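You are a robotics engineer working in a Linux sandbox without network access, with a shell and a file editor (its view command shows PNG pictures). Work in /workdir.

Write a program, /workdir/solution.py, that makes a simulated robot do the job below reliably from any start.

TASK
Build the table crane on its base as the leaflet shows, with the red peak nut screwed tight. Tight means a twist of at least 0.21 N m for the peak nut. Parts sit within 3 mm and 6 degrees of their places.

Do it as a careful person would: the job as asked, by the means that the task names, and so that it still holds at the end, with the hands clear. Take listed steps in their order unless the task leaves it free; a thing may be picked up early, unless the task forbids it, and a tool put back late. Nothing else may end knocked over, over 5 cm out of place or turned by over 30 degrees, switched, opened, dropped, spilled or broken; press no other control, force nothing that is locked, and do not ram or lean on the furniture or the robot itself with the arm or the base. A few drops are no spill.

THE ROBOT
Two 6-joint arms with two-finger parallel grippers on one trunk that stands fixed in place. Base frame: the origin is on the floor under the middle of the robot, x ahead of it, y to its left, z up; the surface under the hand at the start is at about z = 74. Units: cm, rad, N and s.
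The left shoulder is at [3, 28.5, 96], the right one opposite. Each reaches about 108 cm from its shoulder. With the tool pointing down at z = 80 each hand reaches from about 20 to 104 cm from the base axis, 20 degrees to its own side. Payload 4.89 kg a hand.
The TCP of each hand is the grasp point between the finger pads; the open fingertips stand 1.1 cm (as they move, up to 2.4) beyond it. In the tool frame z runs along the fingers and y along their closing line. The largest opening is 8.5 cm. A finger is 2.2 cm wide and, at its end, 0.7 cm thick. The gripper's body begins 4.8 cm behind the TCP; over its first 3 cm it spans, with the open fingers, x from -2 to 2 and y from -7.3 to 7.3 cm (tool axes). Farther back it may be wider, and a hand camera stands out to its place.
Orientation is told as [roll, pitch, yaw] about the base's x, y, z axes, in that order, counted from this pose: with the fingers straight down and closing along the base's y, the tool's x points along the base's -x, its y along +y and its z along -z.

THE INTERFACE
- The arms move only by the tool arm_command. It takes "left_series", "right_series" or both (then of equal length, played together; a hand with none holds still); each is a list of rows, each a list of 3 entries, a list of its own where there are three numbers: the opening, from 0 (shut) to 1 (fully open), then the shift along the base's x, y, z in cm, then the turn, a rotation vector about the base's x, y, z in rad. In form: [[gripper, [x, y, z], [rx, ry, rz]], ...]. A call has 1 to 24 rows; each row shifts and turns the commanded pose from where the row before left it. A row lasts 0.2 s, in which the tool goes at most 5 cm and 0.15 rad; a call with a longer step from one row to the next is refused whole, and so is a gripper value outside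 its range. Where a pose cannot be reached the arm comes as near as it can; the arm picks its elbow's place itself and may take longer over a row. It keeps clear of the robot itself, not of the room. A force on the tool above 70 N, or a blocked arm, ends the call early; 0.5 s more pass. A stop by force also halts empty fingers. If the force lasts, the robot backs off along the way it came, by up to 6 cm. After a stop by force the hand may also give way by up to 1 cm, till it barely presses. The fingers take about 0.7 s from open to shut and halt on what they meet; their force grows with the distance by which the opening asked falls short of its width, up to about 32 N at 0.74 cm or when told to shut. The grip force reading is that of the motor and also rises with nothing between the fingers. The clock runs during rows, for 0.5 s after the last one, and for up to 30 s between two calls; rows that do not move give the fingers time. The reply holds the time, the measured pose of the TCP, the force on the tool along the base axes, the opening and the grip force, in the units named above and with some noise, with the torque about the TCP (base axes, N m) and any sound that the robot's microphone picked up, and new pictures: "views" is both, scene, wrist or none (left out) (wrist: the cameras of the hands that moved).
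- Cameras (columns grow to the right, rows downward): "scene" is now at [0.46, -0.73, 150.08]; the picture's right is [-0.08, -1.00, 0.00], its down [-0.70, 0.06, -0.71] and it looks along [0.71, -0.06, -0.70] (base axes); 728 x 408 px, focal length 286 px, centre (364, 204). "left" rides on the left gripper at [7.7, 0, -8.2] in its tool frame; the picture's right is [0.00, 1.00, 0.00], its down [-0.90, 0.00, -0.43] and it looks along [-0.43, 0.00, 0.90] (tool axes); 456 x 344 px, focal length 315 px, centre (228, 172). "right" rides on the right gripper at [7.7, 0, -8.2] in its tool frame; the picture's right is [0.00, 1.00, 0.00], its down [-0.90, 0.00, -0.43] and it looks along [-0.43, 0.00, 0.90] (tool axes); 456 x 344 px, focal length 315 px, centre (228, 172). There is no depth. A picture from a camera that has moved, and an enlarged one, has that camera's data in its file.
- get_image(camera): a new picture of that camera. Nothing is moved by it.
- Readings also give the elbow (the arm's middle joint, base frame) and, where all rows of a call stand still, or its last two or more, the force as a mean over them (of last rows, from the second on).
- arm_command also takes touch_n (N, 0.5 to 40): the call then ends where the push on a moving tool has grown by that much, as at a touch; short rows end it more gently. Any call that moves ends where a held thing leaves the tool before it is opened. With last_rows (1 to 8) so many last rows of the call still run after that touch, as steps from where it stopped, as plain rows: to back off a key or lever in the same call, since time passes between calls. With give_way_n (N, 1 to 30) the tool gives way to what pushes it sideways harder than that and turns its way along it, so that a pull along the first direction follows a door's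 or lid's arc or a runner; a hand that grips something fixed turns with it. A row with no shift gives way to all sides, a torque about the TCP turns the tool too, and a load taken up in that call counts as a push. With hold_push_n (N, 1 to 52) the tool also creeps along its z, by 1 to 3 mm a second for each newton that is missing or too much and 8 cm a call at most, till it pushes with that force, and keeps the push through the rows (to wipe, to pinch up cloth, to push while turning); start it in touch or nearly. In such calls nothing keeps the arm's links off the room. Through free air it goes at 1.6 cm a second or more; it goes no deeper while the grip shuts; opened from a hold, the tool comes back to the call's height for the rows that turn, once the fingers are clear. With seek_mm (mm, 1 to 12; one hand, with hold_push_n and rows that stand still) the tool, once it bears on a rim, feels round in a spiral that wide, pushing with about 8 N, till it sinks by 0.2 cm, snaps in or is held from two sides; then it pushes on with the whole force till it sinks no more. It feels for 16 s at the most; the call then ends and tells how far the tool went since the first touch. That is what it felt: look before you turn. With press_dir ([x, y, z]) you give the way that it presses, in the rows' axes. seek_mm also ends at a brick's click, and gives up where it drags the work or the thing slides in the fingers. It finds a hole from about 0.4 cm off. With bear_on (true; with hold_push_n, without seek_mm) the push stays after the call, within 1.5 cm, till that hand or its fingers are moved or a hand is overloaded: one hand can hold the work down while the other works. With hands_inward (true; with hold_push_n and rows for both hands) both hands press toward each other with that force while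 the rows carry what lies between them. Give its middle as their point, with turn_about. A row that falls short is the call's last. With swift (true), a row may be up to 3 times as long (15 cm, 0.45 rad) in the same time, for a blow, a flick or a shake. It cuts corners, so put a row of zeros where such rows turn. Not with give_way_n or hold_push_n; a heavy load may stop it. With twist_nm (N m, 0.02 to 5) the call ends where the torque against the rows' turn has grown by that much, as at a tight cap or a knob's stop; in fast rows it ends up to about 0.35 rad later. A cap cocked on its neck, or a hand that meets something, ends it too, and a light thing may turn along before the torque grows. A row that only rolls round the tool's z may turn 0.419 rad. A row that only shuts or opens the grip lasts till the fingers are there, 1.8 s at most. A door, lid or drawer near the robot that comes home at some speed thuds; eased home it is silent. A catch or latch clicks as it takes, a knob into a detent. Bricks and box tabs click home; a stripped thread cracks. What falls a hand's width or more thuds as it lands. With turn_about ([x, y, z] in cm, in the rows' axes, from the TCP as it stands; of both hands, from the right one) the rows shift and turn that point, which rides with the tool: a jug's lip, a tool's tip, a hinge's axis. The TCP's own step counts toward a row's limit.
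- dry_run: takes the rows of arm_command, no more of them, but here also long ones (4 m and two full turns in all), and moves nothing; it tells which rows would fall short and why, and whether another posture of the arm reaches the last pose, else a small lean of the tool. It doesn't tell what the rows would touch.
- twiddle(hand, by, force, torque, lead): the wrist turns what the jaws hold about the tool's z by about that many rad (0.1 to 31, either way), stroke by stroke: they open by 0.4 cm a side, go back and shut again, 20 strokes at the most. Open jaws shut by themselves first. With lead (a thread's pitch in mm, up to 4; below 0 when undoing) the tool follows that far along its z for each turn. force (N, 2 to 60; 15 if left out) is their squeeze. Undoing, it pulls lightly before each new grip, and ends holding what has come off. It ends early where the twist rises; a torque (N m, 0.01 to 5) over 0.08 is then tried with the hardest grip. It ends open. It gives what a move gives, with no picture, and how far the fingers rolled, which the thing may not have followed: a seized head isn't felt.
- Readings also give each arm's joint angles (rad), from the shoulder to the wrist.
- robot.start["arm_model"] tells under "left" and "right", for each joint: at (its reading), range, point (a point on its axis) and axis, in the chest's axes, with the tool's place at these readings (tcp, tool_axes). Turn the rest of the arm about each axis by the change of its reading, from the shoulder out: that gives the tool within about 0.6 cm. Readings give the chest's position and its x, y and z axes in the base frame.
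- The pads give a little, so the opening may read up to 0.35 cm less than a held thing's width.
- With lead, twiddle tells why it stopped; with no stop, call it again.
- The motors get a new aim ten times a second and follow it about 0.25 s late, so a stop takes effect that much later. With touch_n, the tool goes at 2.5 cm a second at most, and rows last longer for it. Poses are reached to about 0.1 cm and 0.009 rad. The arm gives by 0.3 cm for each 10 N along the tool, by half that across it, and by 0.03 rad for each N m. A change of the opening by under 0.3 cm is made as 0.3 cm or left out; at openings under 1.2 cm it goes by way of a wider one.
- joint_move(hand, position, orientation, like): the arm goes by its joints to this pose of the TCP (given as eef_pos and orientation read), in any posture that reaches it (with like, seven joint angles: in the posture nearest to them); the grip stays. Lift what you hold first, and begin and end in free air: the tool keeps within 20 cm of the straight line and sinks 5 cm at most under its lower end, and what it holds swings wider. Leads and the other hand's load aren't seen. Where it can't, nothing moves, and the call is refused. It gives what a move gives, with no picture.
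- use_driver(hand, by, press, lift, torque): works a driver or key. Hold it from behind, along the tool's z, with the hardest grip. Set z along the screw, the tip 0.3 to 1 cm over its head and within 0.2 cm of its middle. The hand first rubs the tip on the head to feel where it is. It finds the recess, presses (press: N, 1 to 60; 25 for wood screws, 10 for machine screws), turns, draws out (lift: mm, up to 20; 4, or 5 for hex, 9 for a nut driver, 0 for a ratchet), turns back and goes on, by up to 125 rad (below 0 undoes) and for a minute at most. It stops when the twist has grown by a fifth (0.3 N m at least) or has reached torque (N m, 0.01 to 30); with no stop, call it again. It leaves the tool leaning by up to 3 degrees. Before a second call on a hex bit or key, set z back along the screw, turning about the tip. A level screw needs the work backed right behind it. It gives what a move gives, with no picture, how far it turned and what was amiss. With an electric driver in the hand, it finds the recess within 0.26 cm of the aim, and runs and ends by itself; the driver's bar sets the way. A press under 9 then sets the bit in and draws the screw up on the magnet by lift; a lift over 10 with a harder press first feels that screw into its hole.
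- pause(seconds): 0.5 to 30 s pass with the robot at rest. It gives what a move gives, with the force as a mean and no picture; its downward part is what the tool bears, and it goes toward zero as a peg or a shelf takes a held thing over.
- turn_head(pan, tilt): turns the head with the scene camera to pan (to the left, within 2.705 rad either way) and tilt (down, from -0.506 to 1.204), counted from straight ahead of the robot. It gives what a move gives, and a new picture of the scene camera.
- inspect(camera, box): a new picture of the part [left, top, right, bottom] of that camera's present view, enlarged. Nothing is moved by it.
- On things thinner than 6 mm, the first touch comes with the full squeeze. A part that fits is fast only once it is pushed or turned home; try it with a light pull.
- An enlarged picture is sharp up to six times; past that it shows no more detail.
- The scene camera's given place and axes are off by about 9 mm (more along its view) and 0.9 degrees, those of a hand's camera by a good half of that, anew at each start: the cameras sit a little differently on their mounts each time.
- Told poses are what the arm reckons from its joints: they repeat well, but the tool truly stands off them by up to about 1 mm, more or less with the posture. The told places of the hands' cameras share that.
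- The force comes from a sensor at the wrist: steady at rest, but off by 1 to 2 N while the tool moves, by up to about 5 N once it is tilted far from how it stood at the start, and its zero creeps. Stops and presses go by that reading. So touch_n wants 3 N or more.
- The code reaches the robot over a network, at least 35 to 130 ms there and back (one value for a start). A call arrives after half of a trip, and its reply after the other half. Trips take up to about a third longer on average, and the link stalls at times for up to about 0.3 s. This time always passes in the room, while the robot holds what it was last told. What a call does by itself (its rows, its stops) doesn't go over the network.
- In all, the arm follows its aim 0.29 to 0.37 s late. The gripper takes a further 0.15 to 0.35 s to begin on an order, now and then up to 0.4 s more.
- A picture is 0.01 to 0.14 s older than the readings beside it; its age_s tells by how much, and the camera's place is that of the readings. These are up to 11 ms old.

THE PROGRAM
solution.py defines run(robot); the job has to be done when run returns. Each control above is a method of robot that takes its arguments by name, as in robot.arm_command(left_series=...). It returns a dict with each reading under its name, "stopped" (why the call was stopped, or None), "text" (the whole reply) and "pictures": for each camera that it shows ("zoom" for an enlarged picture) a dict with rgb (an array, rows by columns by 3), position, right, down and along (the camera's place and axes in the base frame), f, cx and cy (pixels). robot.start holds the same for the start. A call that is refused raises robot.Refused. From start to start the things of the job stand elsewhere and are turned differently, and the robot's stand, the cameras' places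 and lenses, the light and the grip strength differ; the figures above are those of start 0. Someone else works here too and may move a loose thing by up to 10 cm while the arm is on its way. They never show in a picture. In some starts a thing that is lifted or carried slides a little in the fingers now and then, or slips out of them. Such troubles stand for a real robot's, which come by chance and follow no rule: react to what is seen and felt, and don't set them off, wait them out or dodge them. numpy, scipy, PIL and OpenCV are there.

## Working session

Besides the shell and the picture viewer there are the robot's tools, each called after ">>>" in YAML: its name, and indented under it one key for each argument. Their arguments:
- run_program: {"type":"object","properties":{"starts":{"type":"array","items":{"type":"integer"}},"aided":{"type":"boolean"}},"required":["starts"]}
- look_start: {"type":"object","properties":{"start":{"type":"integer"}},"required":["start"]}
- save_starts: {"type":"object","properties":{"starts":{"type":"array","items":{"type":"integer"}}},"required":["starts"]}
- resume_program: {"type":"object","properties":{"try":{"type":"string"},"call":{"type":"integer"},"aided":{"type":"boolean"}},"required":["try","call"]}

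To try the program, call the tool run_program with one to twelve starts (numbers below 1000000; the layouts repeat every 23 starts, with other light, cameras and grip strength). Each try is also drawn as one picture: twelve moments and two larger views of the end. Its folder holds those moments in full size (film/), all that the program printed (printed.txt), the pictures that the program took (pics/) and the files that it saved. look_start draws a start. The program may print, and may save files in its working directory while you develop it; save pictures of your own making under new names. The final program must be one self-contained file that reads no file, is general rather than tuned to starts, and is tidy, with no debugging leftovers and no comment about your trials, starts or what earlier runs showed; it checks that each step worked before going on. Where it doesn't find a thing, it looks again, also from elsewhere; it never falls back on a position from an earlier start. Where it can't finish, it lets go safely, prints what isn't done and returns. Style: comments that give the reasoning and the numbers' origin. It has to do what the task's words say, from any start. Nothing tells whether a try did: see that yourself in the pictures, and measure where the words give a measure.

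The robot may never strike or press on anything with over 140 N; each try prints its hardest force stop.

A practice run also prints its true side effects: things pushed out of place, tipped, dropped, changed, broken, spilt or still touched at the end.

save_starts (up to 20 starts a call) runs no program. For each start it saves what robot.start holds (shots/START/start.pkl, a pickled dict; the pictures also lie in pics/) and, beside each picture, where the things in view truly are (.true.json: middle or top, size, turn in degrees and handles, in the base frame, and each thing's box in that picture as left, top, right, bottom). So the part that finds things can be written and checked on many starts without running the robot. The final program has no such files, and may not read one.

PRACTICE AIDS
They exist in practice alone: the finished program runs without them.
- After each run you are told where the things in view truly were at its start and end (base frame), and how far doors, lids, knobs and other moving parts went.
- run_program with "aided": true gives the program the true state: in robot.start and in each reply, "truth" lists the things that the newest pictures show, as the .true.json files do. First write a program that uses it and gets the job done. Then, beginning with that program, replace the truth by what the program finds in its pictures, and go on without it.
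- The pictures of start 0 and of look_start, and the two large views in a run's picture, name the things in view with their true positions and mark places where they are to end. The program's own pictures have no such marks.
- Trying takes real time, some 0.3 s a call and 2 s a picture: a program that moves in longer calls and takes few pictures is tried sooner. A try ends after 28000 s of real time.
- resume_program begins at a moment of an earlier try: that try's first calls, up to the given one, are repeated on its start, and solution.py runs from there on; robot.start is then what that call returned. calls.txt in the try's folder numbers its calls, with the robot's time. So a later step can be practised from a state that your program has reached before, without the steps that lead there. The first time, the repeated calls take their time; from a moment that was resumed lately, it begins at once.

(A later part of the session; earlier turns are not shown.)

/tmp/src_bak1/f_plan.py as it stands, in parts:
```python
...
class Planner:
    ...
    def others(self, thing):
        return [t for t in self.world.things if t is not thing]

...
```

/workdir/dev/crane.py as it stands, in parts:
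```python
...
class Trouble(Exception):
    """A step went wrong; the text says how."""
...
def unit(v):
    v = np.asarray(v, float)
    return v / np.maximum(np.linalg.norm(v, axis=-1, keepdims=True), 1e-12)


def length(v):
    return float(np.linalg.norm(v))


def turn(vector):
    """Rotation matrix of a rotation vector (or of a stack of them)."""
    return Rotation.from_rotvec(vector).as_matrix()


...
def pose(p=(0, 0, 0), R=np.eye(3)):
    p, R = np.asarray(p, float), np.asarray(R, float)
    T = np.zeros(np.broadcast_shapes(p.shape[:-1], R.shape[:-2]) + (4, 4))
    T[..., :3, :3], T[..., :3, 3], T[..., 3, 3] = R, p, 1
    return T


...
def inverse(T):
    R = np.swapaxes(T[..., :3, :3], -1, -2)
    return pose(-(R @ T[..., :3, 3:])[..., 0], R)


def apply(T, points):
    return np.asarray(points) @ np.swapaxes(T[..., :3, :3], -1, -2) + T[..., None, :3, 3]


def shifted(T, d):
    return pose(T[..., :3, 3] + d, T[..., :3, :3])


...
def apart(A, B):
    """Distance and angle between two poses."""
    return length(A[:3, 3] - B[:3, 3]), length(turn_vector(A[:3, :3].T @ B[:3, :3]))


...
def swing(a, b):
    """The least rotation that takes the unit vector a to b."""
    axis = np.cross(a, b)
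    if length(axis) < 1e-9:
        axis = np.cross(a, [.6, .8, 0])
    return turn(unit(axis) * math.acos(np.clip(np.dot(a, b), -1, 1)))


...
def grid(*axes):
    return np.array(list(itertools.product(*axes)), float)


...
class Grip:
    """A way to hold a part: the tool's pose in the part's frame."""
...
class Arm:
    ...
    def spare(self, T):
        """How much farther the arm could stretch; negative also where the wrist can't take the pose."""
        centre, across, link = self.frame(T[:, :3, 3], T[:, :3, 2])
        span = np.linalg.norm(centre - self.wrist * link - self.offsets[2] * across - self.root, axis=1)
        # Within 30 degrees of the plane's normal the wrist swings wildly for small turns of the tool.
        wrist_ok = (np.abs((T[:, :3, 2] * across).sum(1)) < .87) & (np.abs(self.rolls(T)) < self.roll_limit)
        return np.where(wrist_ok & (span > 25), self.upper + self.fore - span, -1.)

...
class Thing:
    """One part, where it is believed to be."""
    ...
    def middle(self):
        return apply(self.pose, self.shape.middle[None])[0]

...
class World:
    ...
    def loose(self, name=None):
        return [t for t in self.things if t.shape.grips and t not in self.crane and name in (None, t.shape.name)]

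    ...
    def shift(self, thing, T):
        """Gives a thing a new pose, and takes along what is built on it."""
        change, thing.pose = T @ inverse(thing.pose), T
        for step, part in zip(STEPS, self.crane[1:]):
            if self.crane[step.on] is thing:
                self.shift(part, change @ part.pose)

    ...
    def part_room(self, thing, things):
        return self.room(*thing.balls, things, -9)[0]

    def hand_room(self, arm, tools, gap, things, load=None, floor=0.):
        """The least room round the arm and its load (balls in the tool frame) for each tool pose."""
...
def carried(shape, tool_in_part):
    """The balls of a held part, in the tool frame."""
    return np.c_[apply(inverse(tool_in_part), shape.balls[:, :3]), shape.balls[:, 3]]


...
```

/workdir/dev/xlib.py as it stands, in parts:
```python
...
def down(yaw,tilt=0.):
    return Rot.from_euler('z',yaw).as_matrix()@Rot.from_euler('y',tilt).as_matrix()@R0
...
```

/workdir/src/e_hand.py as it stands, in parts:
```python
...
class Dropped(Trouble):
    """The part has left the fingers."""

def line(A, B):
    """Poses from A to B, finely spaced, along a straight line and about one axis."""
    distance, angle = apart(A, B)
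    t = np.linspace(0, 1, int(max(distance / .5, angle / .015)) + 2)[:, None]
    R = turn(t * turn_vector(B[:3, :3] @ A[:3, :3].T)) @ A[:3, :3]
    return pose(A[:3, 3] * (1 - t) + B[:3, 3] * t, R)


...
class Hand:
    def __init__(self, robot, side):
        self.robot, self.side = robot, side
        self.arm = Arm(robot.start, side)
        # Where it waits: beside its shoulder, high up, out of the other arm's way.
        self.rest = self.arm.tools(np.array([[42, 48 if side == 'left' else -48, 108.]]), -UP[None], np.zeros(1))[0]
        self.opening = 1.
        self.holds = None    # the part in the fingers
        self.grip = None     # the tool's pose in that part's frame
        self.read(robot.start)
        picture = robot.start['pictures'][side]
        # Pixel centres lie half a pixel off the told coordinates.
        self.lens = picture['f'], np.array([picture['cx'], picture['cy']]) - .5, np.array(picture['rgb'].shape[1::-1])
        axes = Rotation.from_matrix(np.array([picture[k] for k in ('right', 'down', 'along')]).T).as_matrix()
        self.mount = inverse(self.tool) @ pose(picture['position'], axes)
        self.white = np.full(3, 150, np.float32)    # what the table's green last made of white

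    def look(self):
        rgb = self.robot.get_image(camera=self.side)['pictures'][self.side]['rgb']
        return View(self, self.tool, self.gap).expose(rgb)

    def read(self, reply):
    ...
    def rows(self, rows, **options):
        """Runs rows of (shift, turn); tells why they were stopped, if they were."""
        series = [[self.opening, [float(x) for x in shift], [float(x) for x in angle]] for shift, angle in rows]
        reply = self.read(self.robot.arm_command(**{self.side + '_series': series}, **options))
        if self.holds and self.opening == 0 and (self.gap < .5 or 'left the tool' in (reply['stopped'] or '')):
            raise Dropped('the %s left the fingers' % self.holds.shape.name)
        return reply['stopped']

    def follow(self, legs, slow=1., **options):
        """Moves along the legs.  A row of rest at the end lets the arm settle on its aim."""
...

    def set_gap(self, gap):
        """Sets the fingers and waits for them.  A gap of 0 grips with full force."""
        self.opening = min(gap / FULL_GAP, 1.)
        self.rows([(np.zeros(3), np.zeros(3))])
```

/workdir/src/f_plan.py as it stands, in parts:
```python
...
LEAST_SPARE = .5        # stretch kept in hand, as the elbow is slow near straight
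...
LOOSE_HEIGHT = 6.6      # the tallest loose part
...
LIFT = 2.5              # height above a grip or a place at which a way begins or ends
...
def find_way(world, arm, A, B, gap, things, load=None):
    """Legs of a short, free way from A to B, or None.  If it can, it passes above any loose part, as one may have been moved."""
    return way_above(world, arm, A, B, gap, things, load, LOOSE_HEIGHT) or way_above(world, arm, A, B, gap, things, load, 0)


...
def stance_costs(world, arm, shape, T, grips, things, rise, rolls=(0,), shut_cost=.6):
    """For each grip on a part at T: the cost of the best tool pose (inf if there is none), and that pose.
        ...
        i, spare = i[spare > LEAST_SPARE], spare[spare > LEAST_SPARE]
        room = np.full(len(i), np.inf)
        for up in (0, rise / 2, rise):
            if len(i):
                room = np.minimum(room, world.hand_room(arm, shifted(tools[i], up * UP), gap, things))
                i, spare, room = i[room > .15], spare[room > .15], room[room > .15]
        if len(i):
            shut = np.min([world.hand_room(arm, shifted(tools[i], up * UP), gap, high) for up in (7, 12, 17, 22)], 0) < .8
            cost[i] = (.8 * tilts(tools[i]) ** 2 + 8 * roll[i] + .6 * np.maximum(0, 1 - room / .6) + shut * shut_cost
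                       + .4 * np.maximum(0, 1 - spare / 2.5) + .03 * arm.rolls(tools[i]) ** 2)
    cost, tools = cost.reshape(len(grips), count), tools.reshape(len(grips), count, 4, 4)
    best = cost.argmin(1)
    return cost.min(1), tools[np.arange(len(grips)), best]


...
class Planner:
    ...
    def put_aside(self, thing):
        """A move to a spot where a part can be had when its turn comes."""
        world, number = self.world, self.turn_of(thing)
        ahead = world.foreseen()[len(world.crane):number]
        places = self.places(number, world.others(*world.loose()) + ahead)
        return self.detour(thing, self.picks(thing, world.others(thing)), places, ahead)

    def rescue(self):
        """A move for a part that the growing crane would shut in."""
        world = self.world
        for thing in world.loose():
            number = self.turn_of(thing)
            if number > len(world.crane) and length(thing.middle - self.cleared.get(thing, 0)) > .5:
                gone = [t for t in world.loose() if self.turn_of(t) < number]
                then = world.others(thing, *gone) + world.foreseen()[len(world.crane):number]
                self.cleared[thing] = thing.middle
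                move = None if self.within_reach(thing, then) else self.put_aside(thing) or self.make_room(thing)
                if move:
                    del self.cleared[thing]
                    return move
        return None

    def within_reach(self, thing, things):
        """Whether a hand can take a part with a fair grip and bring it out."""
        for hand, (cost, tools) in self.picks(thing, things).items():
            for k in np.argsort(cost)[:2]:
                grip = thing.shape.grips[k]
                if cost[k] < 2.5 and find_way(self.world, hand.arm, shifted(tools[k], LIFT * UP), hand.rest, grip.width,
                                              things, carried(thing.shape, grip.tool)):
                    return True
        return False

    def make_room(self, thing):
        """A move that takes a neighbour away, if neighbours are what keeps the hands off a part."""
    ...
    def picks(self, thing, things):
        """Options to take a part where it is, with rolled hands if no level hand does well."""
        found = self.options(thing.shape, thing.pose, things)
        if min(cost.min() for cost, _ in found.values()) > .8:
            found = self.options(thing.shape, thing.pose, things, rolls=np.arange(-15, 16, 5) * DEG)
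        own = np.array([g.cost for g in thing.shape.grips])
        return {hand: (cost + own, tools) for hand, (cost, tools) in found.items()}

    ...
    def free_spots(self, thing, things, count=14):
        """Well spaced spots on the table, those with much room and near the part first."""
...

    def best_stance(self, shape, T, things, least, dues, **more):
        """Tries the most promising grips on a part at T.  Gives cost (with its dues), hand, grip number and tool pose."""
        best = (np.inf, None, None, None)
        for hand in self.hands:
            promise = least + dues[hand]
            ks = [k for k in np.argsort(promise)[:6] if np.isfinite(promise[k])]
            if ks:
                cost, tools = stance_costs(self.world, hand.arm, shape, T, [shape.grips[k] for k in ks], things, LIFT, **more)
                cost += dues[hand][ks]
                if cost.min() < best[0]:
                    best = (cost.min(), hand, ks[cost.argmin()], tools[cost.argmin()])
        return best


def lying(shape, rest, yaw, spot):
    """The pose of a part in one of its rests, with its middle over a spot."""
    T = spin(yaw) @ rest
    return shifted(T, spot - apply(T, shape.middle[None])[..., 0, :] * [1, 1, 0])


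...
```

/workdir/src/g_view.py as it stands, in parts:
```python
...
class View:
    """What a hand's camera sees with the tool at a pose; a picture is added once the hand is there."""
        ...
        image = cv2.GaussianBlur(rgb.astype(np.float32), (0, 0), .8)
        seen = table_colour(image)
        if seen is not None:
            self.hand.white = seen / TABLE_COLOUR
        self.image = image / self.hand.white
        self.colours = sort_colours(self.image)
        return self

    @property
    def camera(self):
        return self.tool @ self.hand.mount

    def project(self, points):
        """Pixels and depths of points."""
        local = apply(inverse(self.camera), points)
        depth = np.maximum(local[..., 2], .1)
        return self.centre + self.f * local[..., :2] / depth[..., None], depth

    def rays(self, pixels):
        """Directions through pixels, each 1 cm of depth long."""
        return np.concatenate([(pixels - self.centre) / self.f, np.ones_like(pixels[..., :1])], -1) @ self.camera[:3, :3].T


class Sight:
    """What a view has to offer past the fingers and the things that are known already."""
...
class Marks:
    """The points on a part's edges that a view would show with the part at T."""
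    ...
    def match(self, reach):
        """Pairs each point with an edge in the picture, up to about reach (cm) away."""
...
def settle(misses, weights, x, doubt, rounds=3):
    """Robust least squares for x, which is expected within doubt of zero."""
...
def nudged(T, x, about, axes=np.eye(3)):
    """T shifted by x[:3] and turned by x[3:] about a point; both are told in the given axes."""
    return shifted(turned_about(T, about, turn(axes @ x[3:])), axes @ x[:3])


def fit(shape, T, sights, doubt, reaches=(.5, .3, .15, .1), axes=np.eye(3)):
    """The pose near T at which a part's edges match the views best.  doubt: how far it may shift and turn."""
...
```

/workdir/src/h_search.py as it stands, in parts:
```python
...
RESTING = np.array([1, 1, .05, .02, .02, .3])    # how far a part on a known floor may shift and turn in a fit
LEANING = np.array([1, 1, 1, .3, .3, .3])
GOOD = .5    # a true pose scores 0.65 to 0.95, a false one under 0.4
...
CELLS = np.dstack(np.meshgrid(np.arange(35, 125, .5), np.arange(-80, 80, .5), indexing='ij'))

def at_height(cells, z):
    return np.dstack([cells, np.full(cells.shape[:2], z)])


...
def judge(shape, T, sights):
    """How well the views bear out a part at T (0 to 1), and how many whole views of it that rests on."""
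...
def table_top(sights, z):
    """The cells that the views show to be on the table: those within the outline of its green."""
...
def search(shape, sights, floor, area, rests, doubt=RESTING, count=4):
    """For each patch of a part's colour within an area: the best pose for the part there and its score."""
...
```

```bash
cd /workdir && python - <<'E'
s=open('src/f_plan.py').read()
s=s.replace("""                move = None if self.within_reach(thing, then) else self.put_aside(thing) or self.make_room(thing)
""","""                # A grip that only just works may not work by then; at a cost of 1.3 the hand is tilted by about 50 degrees.
                now = min(cost.min() for cost, _ in self.picks(thing, world.others(thing, *gone)).values())
                fair = self.within_reach(thing, then, max(1.3, now + .5))
                move = None if fair else self.put_aside(thing) or self.make_room(thing)
""")
s=s.replace("def within_reach(self, thing, things):","def within_reach(self, thing, things, limit=np.inf):").replace("can take a part with a fair grip and bring it out","can take a part, at less than that cost, and bring it out").replace("if cost[k] < 2.5 and find_way","if cost[k] < limit and find_way")
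s=s.replace('''    def best_stance(''','''    def way_down(self, hand):
        """The tool pose at which a hand can set down what it holds, just as it holds it; None if there is none."""
        thing, things = hand.holds, self.world.others(hand.holds)
        shape, grip = thing.shape, Grip(hand.grip, hand.width, 0)
        for spot in self.free_spots(thing, things):
            for rest in shape.rests:
                poses = [lying(shape, rest, yaw, spot) for yaw in np.arange(0, 360, 30) * DEG]
                found = [stance_costs(self.world, hand.arm, shape, T, [grip], things, LIFT, shut_cost=np.inf)
                         for T in poses if self.world.part_room(Thing(shape, T), things) > 1.5]
                found = [(cost[0], tools[0]) for cost, tools in found if np.isfinite(cost[0])]
                if found:
                    return min(found, key=lambda pair: pair[0])[1]
        return None

    def best_stance(''')
s=s.replace("+ shut * shut_cost\n","+ np.where(shut, shut_cost, 0)\n")
open('src/f_plan.py','w').write(s)
s=open('src/e_hand.py').read()
s=s.replace("        self.grip = None     # the tool's pose in that part's frame\n","        self.grip = None     # the tool's pose in that part's frame\n        self.width = 0.      # the part's width between the pads\n")
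s=s.replace("if self.holds and self.opening == 0 and (self.gap < .5 or 'left the tool' in (reply['stopped'] or '')):\n            raise Dropped('the %s left the fingers' % self.holds.shape.name)",
"if self.holds and (self.gap < .5 or 'left the tool' in (reply['stopped'] or '')):\n            raise Dropped('the %s has left the fingers' % self.holds.shape.name)")
s=s.replace('''    def set_gap(''','''    @property
    def load(self):
        return carried(self.holds.shape, self.grip) if self.holds else None

    def set_gap(''')
s=s.replace('''def line(A, B):''','''class Changed(Trouble):
    """Something isn't where the plan has it."""


def line(A, B):''')
open('src/e_hand.py','w').write(s)
E
cat > src/i_watch.py <<'E'
# ------------------------------------------------------- moving and watching

# Tool poses for a survey by the left hand, as (x, y, z, inward tilt); the right hand's are their mirror images.
# From 33 cm up each picture covers 55 x 40 cm of the table, and together they cover all that the hands reach.
SURVEY = [(64, 36, 34, 12 * DEG), (80, 36, 32, 0), (76, 6, 32, 0), (64, 6, 34, 12 * DEG)]


class Watcher:
    """Moves the hands, one at a time, and keeps the picture of the world up to date."""

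    def __init__(self, world, hands):
        self.world, self.hands = world, hands
        self.active = None

    def go(self, hand, T, gap=None, lift=0.):
        """Moves a hand to T on a free way, which begins straight up by lift.  The other hand goes to its rest first."""
        for other in self.hands:
            if other is not hand and apart(other.tool, other.rest)[0] > 3:
                self.travel(other, other.rest)
        if gap is not None:
            hand.opening = min(gap / FULL_GAP, 1.)
        self.travel(hand, T, lift)

    def travel(self, hand, T, lift=0.):
        start = shifted(hand.tool, lift * UP)
        gap = max(hand.gap, hand.opening * FULL_GAP)
        legs = find_way(self.world, hand.arm, start, T, gap, self.world.others(hand.holds), hand.load)
        if legs is None:
            raise Trouble('the %s hand has no free way' % hand.side)
        self.active = hand
        stopped = hand.follow([line(hand.tool, start)] * (lift > 0) + legs)
        if stopped or apart(hand.tool, T)[0] > 1:
            raise Trouble('the %s hand was held up on its way: %s' % (hand.side, stopped))

    def look_at(self, hand, point, distance, roll, tilt=0.):
        """A view of a point from a distance, with about this wrist roll and outward tilt; None if the hand can't get there."""
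        arm = hand.arm
        leans = [(0, 0)] + list(itertools.product(np.array([15, 30, 45]) * DEG, np.arange(8) * 45 * DEG))
        leans = [(math.sin(t) * math.cos(a), math.sin(t) * math.sin(a), -math.cos(t)) for t, a in leans]
        z, rolls = np.repeat(leans, 13, 0), np.tile(np.linspace(-2.7, 2.7, 13), len(leans))
        tools = arm.tools(point - 10 * z, z, rolls)
        # A little above the picture's middle the fingers hide nothing.
        tools[:, :3, 3] = point - tools[:, :3, :3] @ apply(hand.mount, distance * unit([[0, -.08, 1]]))[0]
        wanted = math.sin(tilt) * unit((point - arm.root) * [1, 1, 0]) - math.cos(tilt) * UP
        wanted = arm.tools(point[None], wanted[None], np.array([roll]))[0]
        tools = tools[(arm.spare(tools) > 1) & (tools[:, 2, 3] > self.world.table + LOOSE_HEIGHT + 4)]
        tools = tools[self.world.hand_room(arm, tools, FULL_GAP, self.world.things) > 2] if len(tools) else tools
        if not len(tools):
            return None
        self.go(hand, min(tools, key=lambda T: apart(T, wanted)[1]), FULL_GAP)
        return hand.look()

    def survey(self, hand):
        """Views of a hand's half of the table, one by one."""
        for x, y, z, tilt in SURVEY:
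            at = [x, y if hand.side == 'left' else -y, self.world.table + z]
            T = pose(at, turn([0, tilt, 0]) @ FINGERS_DOWN)
            if self.world.hand_room(hand.arm, T[None], FULL_GAP, self.world.things)[0] > 2:
                self.go(hand, T, FULL_GAP)
                yield hand.look()

    def vantage(self, hand, T, gap, thing, point, heights):
        """A tool pose near T, raised by one of the heights, from which a thing's edges round a point show well."""
        world = self.world
        shifts = grid((-6, -3, 0, 3, 6), (-6, -3, 0, 3, 6), heights)
        shifts = shifts[np.argsort(np.linalg.norm(shifts - heights[0] * UP, axis=1), kind='stable')]
        tools = shifted(T, shifts)
        tools = tools[hand.arm.spare(tools) > LEAST_SPARE]
        if len(tools):
            tools = tools[world.hand_room(hand.arm, tools, gap, world.others(hand.holds), hand.load) > .8]
        best, most = shifted(T, heights[0] * UP), 0
        for rank, tool in enumerate(tools[:25]):
            held = [Thing(hand.holds.shape, tool @ inverse(hand.grip))] if hand.holds else []
            marks = Marks(Sight(View(hand, tool, gap), world.others(thing, hand.holds) + held), thing.shape, thing.pose)
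            # Edges count by their length and nearness to the point, and have to run both ways in the picture.
            weights = marks.lengths / (1 + (np.linalg.norm(apply(thing.pose, marks.points) - point, axis=1) / 5) ** 4)
            merit = min(np.linalg.eigvalsh(marks.normals.T * weights @ marks.normals)[0] / 90, 1) - .015 * rank
            if merit > most:
                best, most = tool, merit
            if most > .985 - .015 * rank:
                break
        return best

    def sights(self, views, *apart_from):
        return [Sight(view, self.world.others(*apart_from)) for view in views]

    def calibrate(self, views):
        """Finds how the cameras truly sit on the hands, the table's height and the base, from views of the base."""
        world, base = self.world, self.world.crane[0]
        told, start = {hand: hand.mount for hand in self.hands}, base.pose
        sights, poses = [], []
        for sight in self.sights(views, base):
            near = np.linalg.norm(CELLS - base.middle[:2], axis=2) < 9
            score, T = max(search(base.shape, [sight], world.table, near, base.shape.rests), key=first, default=(0, None))
            if score > GOOD:
                sights.append(sight)
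                poses.append(fit(base.shape, T, [sight], [1, 1, 1, .02, .02, .1]))
        if min(sum(sight.view.hand is hand for sight in sights) for hand in self.hands) < 3:
            return False

        def misses(y):
            for k, hand in enumerate(self.hands):
                hand.mount = told[hand] @ pose(y[6 * k:6 * k + 3], turn(y[6 * k + 3:6 * k + 6]))
            base.pose = nudged(start, np.r_[y[12:15], 0, 0, y[15]], start[:3, 3])
            return np.concatenate([m.misses(base.pose) for m in marks])

        # The mounts are told to within about 0.5 cm and 0.5 degrees.
        x, doubt = np.zeros(16), np.r_[([.7] * 3 + [.015] * 3) * 2, 2, 2, 1, .1]
        for blur in (20, 4, 1, .6, .6):
            marks = [Marks(sight, base.shape, T).match(.12) for sight, T in zip(sights, poses)]
            for m in marks:
                m.blur = blur
            x = settle(misses, np.concatenate([m.weights for m in marks]) * blur ** 2, x, doubt)
            misses(x)
            poses = [base.pose] * len(sights) if blur < 5 else poses
        world.table = base.pose[2, 3]
        return judge(base.shape, base.pose, self.sights([sight.view for sight in sights], base))[0] > GOOD

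    def refit(self, thing, views):
        """Brings a thing's pose up to date.  Gives whether the views show it there, or None if they don't show enough."""
        sights = self.sights(views, thing)
        if judge(thing.shape, thing.pose, sights)[1] < .3:
            return None
        doubt = RESTING if thing.resting else LEANING / 8
        for reaches in ((.3, .15, .1), (1, .7, .5, .3, .15, .1)):
            T = fit(thing.shape, thing.pose, sights, doubt, reaches)
            if judge(thing.shape, T, sights)[0] > GOOD + .1 * (len(reaches) > 3):
                self.world.shift(thing, T)
                return True
        return False

    def strike_missing(self, views, *apart_from):
        """Forgets the loose things that the views should show and don't.  Gives whether there were any."""
        world, gone = self.world, []
        for thing in world.loose():
            if thing not in apart_from and any(view.frames(thing.middle) for view in views):
                sights = self.sights(views, thing)
                score, seen = judge(thing.shape, thing.pose, sights)
                if seen > .7 and score < GOOD - .1 and not self.refit(thing, views):
                    gone.append(thing)
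        world.things = world.others(*gone)
        return bool(gone)

    def missing(self):
        return [name for name in self.world.kit if len(self.world.all(name)) < COUNTS[name]]

    def locate(self, name, views, least, tumbled):
        """Adds the parts of a kind that the views show with at least that score and that aren't known yet.

        tumbled: 0 if they lie as they usually do, 1 if in any of their rests, 2 if maybe even leaning on something.
        """
        world, shape = self.world, self.world.kit[name]
        while name in self.missing():
            sights = self.sights(views)
            area, floors = table_top(sights, world.table), [(world.table, True)]
            for leaflet in world.all('leaflet'):
                area &= np.abs(apply(inverse(leaflet.pose), at_height(CELLS, world.table)) - [20, 0, 0])[..., :2].max(2) > 20
            # A part may have come down on the base's plate or on the ballast.
            for part in world.crane[:5] if tumbled else []:
                top = part.shape.prisms[0]
                over = (np.abs(apply(inverse(part.pose), at_height(CELLS, 0))[..., :2]) < top[3:5] + 1).all(2)
                floors.append((part.pose[2, 3] + 2 * top[5], over))
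            rests = [shape.rests[:1], shape.rests, leanings(shape)][tumbled]
            found = []
            for floor, over in floors:
                for score, T in search(shape, sights, floor, area & over, rests, LEANING if tumbled > 1 else RESTING):
                    thing = Thing(shape, T, tumbled < 2)
                    if score > least and world.part_room(thing, world.things) > -.45:
                        found.append((score, thing))
                    if score > .75 and not tumbled:
                        break
            if not found:
                break
            world.things.append(max(found, key=first)[1])

    def find_missing(self, point):
        """Looks for the missing parts, first round a point, then all over the table and from other sides."""
        world, views = self.world, []
        hands = sorted(self.hands, key=lambda hand: length(hand.arm.root - point) - 25 * (hand is self.active))
        point = np.r_[point[:2], world.table + 1]

        def rounds():
            yield [self.look_at(hands[0], point, 36, roll) for roll in (0, 1.6)]
            yield [self.look_at(hands[0], point, 30, roll, tilt) for roll, tilt in ((-1.6, 0), (0, .6))]
            for hand in hands:
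                yield list(self.survey(hand))
            yield [self.look_at(hand, world.crane[0].middle, 30, roll) for hand in hands for roll in (-1.6, 1.6, 2.7)]

        for more in rounds():
            views += filter(None, more)
            self.strike_missing(views)
            for tumbled, least in ((0, .75), (1, .7), (2, .65)):
                for name in set(self.missing()) - {'stand'}:
                    self.locate(name, views, least, tumbled)
            if not set(self.missing()) - {'stand'}:
                return
        for tumbled, name in itertools.product((1, 2), self.missing()):
            self.locate(name, views, GOOD, tumbled)


E
python - <<'E'
s=open('/workdir/src/g_view.py').read()
s=s.replace('''    def rays(self''','''    def frames(self, point):
        return (np.abs(self.project(point[None])[0] - self.centre) < self.size / 2).all()

    def rays(self''')
open('/workdir/src/g_view.py','w').write(s+"\n\n")
s=open('/workdir/src/h_search.py').read()
s=s.replace('''def at_height(''','''def first(pair):
    return pair[0]


def leanings(shape):
    """Like a part's rests, but for 60 evenly spread directions that may point down."""
    k = np.arange(60) + .5
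    z, angle = 1 - k / 30, k * math.pi * (3 - math.sqrt(5))
    downs = np.c_[np.sqrt(1 - z ** 2) * np.cos(angle), np.sqrt(1 - z ** 2) * np.sin(angle), z]
    # Turns that leave the part the same make many of them one; of a round part only the slope matters.
    azimuth = np.arctan2(downs[:, 1], downs[:, 0]) % (2 * math.pi)
    downs = turn(np.outer(np.arange(15, 180, 15) * DEG, [0, 1, 0])) @ UP if shape.round else downs[azimuth < 2 * math.pi / len(shape.alike)]
    return [pose((shape.corners @ down).max() * UP, swing(down, -UP)) for down in downs]


def at_height(''')
open('/workdir/src/h_search.py','w').write(s+"\n\n")
E
grep -n "twiddle" -r runs/008_start1/calls.txt runs/010_start47/calls.txt | head -8; python - <<'E'
import sys; sys.path.insert(0,'/workdir/dev'); import rec
for run in('008_start1','009_start24','010_start47'):
  for name,k,r,tag in rec.load(run):
    if name=='twiddle': print(run,k,{a:b for a,b in r.items() if not a.startswith(('left','right','chest','text','pictures','truth','head'))},r['right_eef_pos'],r['right_orientation'],r['right_finger_gap']); last=r
print(last['text'])
E
```

```text
runs/010_start47/calls.txt:167:167 299.2 s twiddle
runs/010_start47/calls.txt:169:169 340.2 s twiddle
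runs/010_start47/calls.txt:171:171 381.1 s twiddle
runs/010_start47/calls.txt:173:173 421.9 s twiddle
runs/010_start47/calls.txt:175:175 438.7 s twiddle
010_start47 {'hand': 'right', 'by': 9.0, 'lead': 2.0, 'torque': 0.25} {'stopped': None, 't': 299.2, 'fingers rolled': 9.006, 'strokes': 4} [82.65, -6.55, 99.79] [-0.014, 0.0, -1.215] 4.13
010_start47 {'hand': 'right', 'by': 9.0, 'lead': 2.0, 'torque': 0.25} {'stopped': None, 't': 340.2, 'fingers rolled': 9.006, 'strokes': 4} [82.68, -6.56, 99.68] [-0.012, 0.014, -0.787] 4.13
010_start47 {'hand': 'right', 'by': 9.0, 'lead': 2.0, 'torque': 0.25} {'stopped': None, 't': 381.1, 'fingers rolled': 9.006, 'strokes': 5} [82.77, -6.6, 99.6] [-0.009, 0.03, -0.363] 4.13
010_start47 {'hand': 'right', 'by': 9.0, 'lead': 2.0, 'torque': 0.25} {'stopped': None, 't': 421.9, 'fingers rolled': 9.006, 'strokes': 5} [82.84, -6.59, 99.9] [0.01, 0.032, 0.056] 4.13
010_start47 {'hand': 'right', 'by': 9.0, 'lead': 2.0, 'torque': 0.25} {'stopped': 'the twist at the wrist rose to the torque asked for', 't': 438.7, 'fingers rolled': 1.815, 'strokes': 3} [82.67, -6.63, 99.98] [-0.024, 0.021, -1.293] 4.13
t: 438.7
left_eef_pos: [42.01, 47.96, 107.99]
left_orientation: [-0.002, 0.003, 0.543]
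left_wrist_force: [0.2, -0.2, 0.8]
left_mean force: [0.29, -0.34, 0.64]
left_torque: [0.03, 0.03, 0.01]
left_finger_gap: 4.6
left_grip_force: 0.1
left_joint angles: [-0.541, -0.361, 0.0, 2.023, 1.658, 1.569, 0.003]
left_elbow: [-6.5, 33.7, 135.81]
right_eef_pos: [82.67, -6.63, 99.98]
right_orientation: [-0.024, 0.021, -1.293]
right_wrist_force: [-0.1, 0.2, 0.3]
right_mean force: [-0.09, 0.01, 0.19]
right_torque: [-0.03, 0.01, -0.02]
right_finger_gap: 4.13
right_grip_force: 0.1
right_joint angles: [0.267, 0.963, 0.0, 0.501, 1.44, 1.552, 1.56]
right_elbow: [39.49, -32.12, 120.29]
chest position: [0.02, 0.01, 96.0]
chest axes: [[1.0, 0.0, 0.0], [0.0, 1.0, 0.0], [0.0, 0.0, 1.0]]
head pan, tilt: [-0.091, 0.773]
fingers rolled: 1.815
strokes: 3
stopped: the twist at the wrist rose to the torque asked for
```

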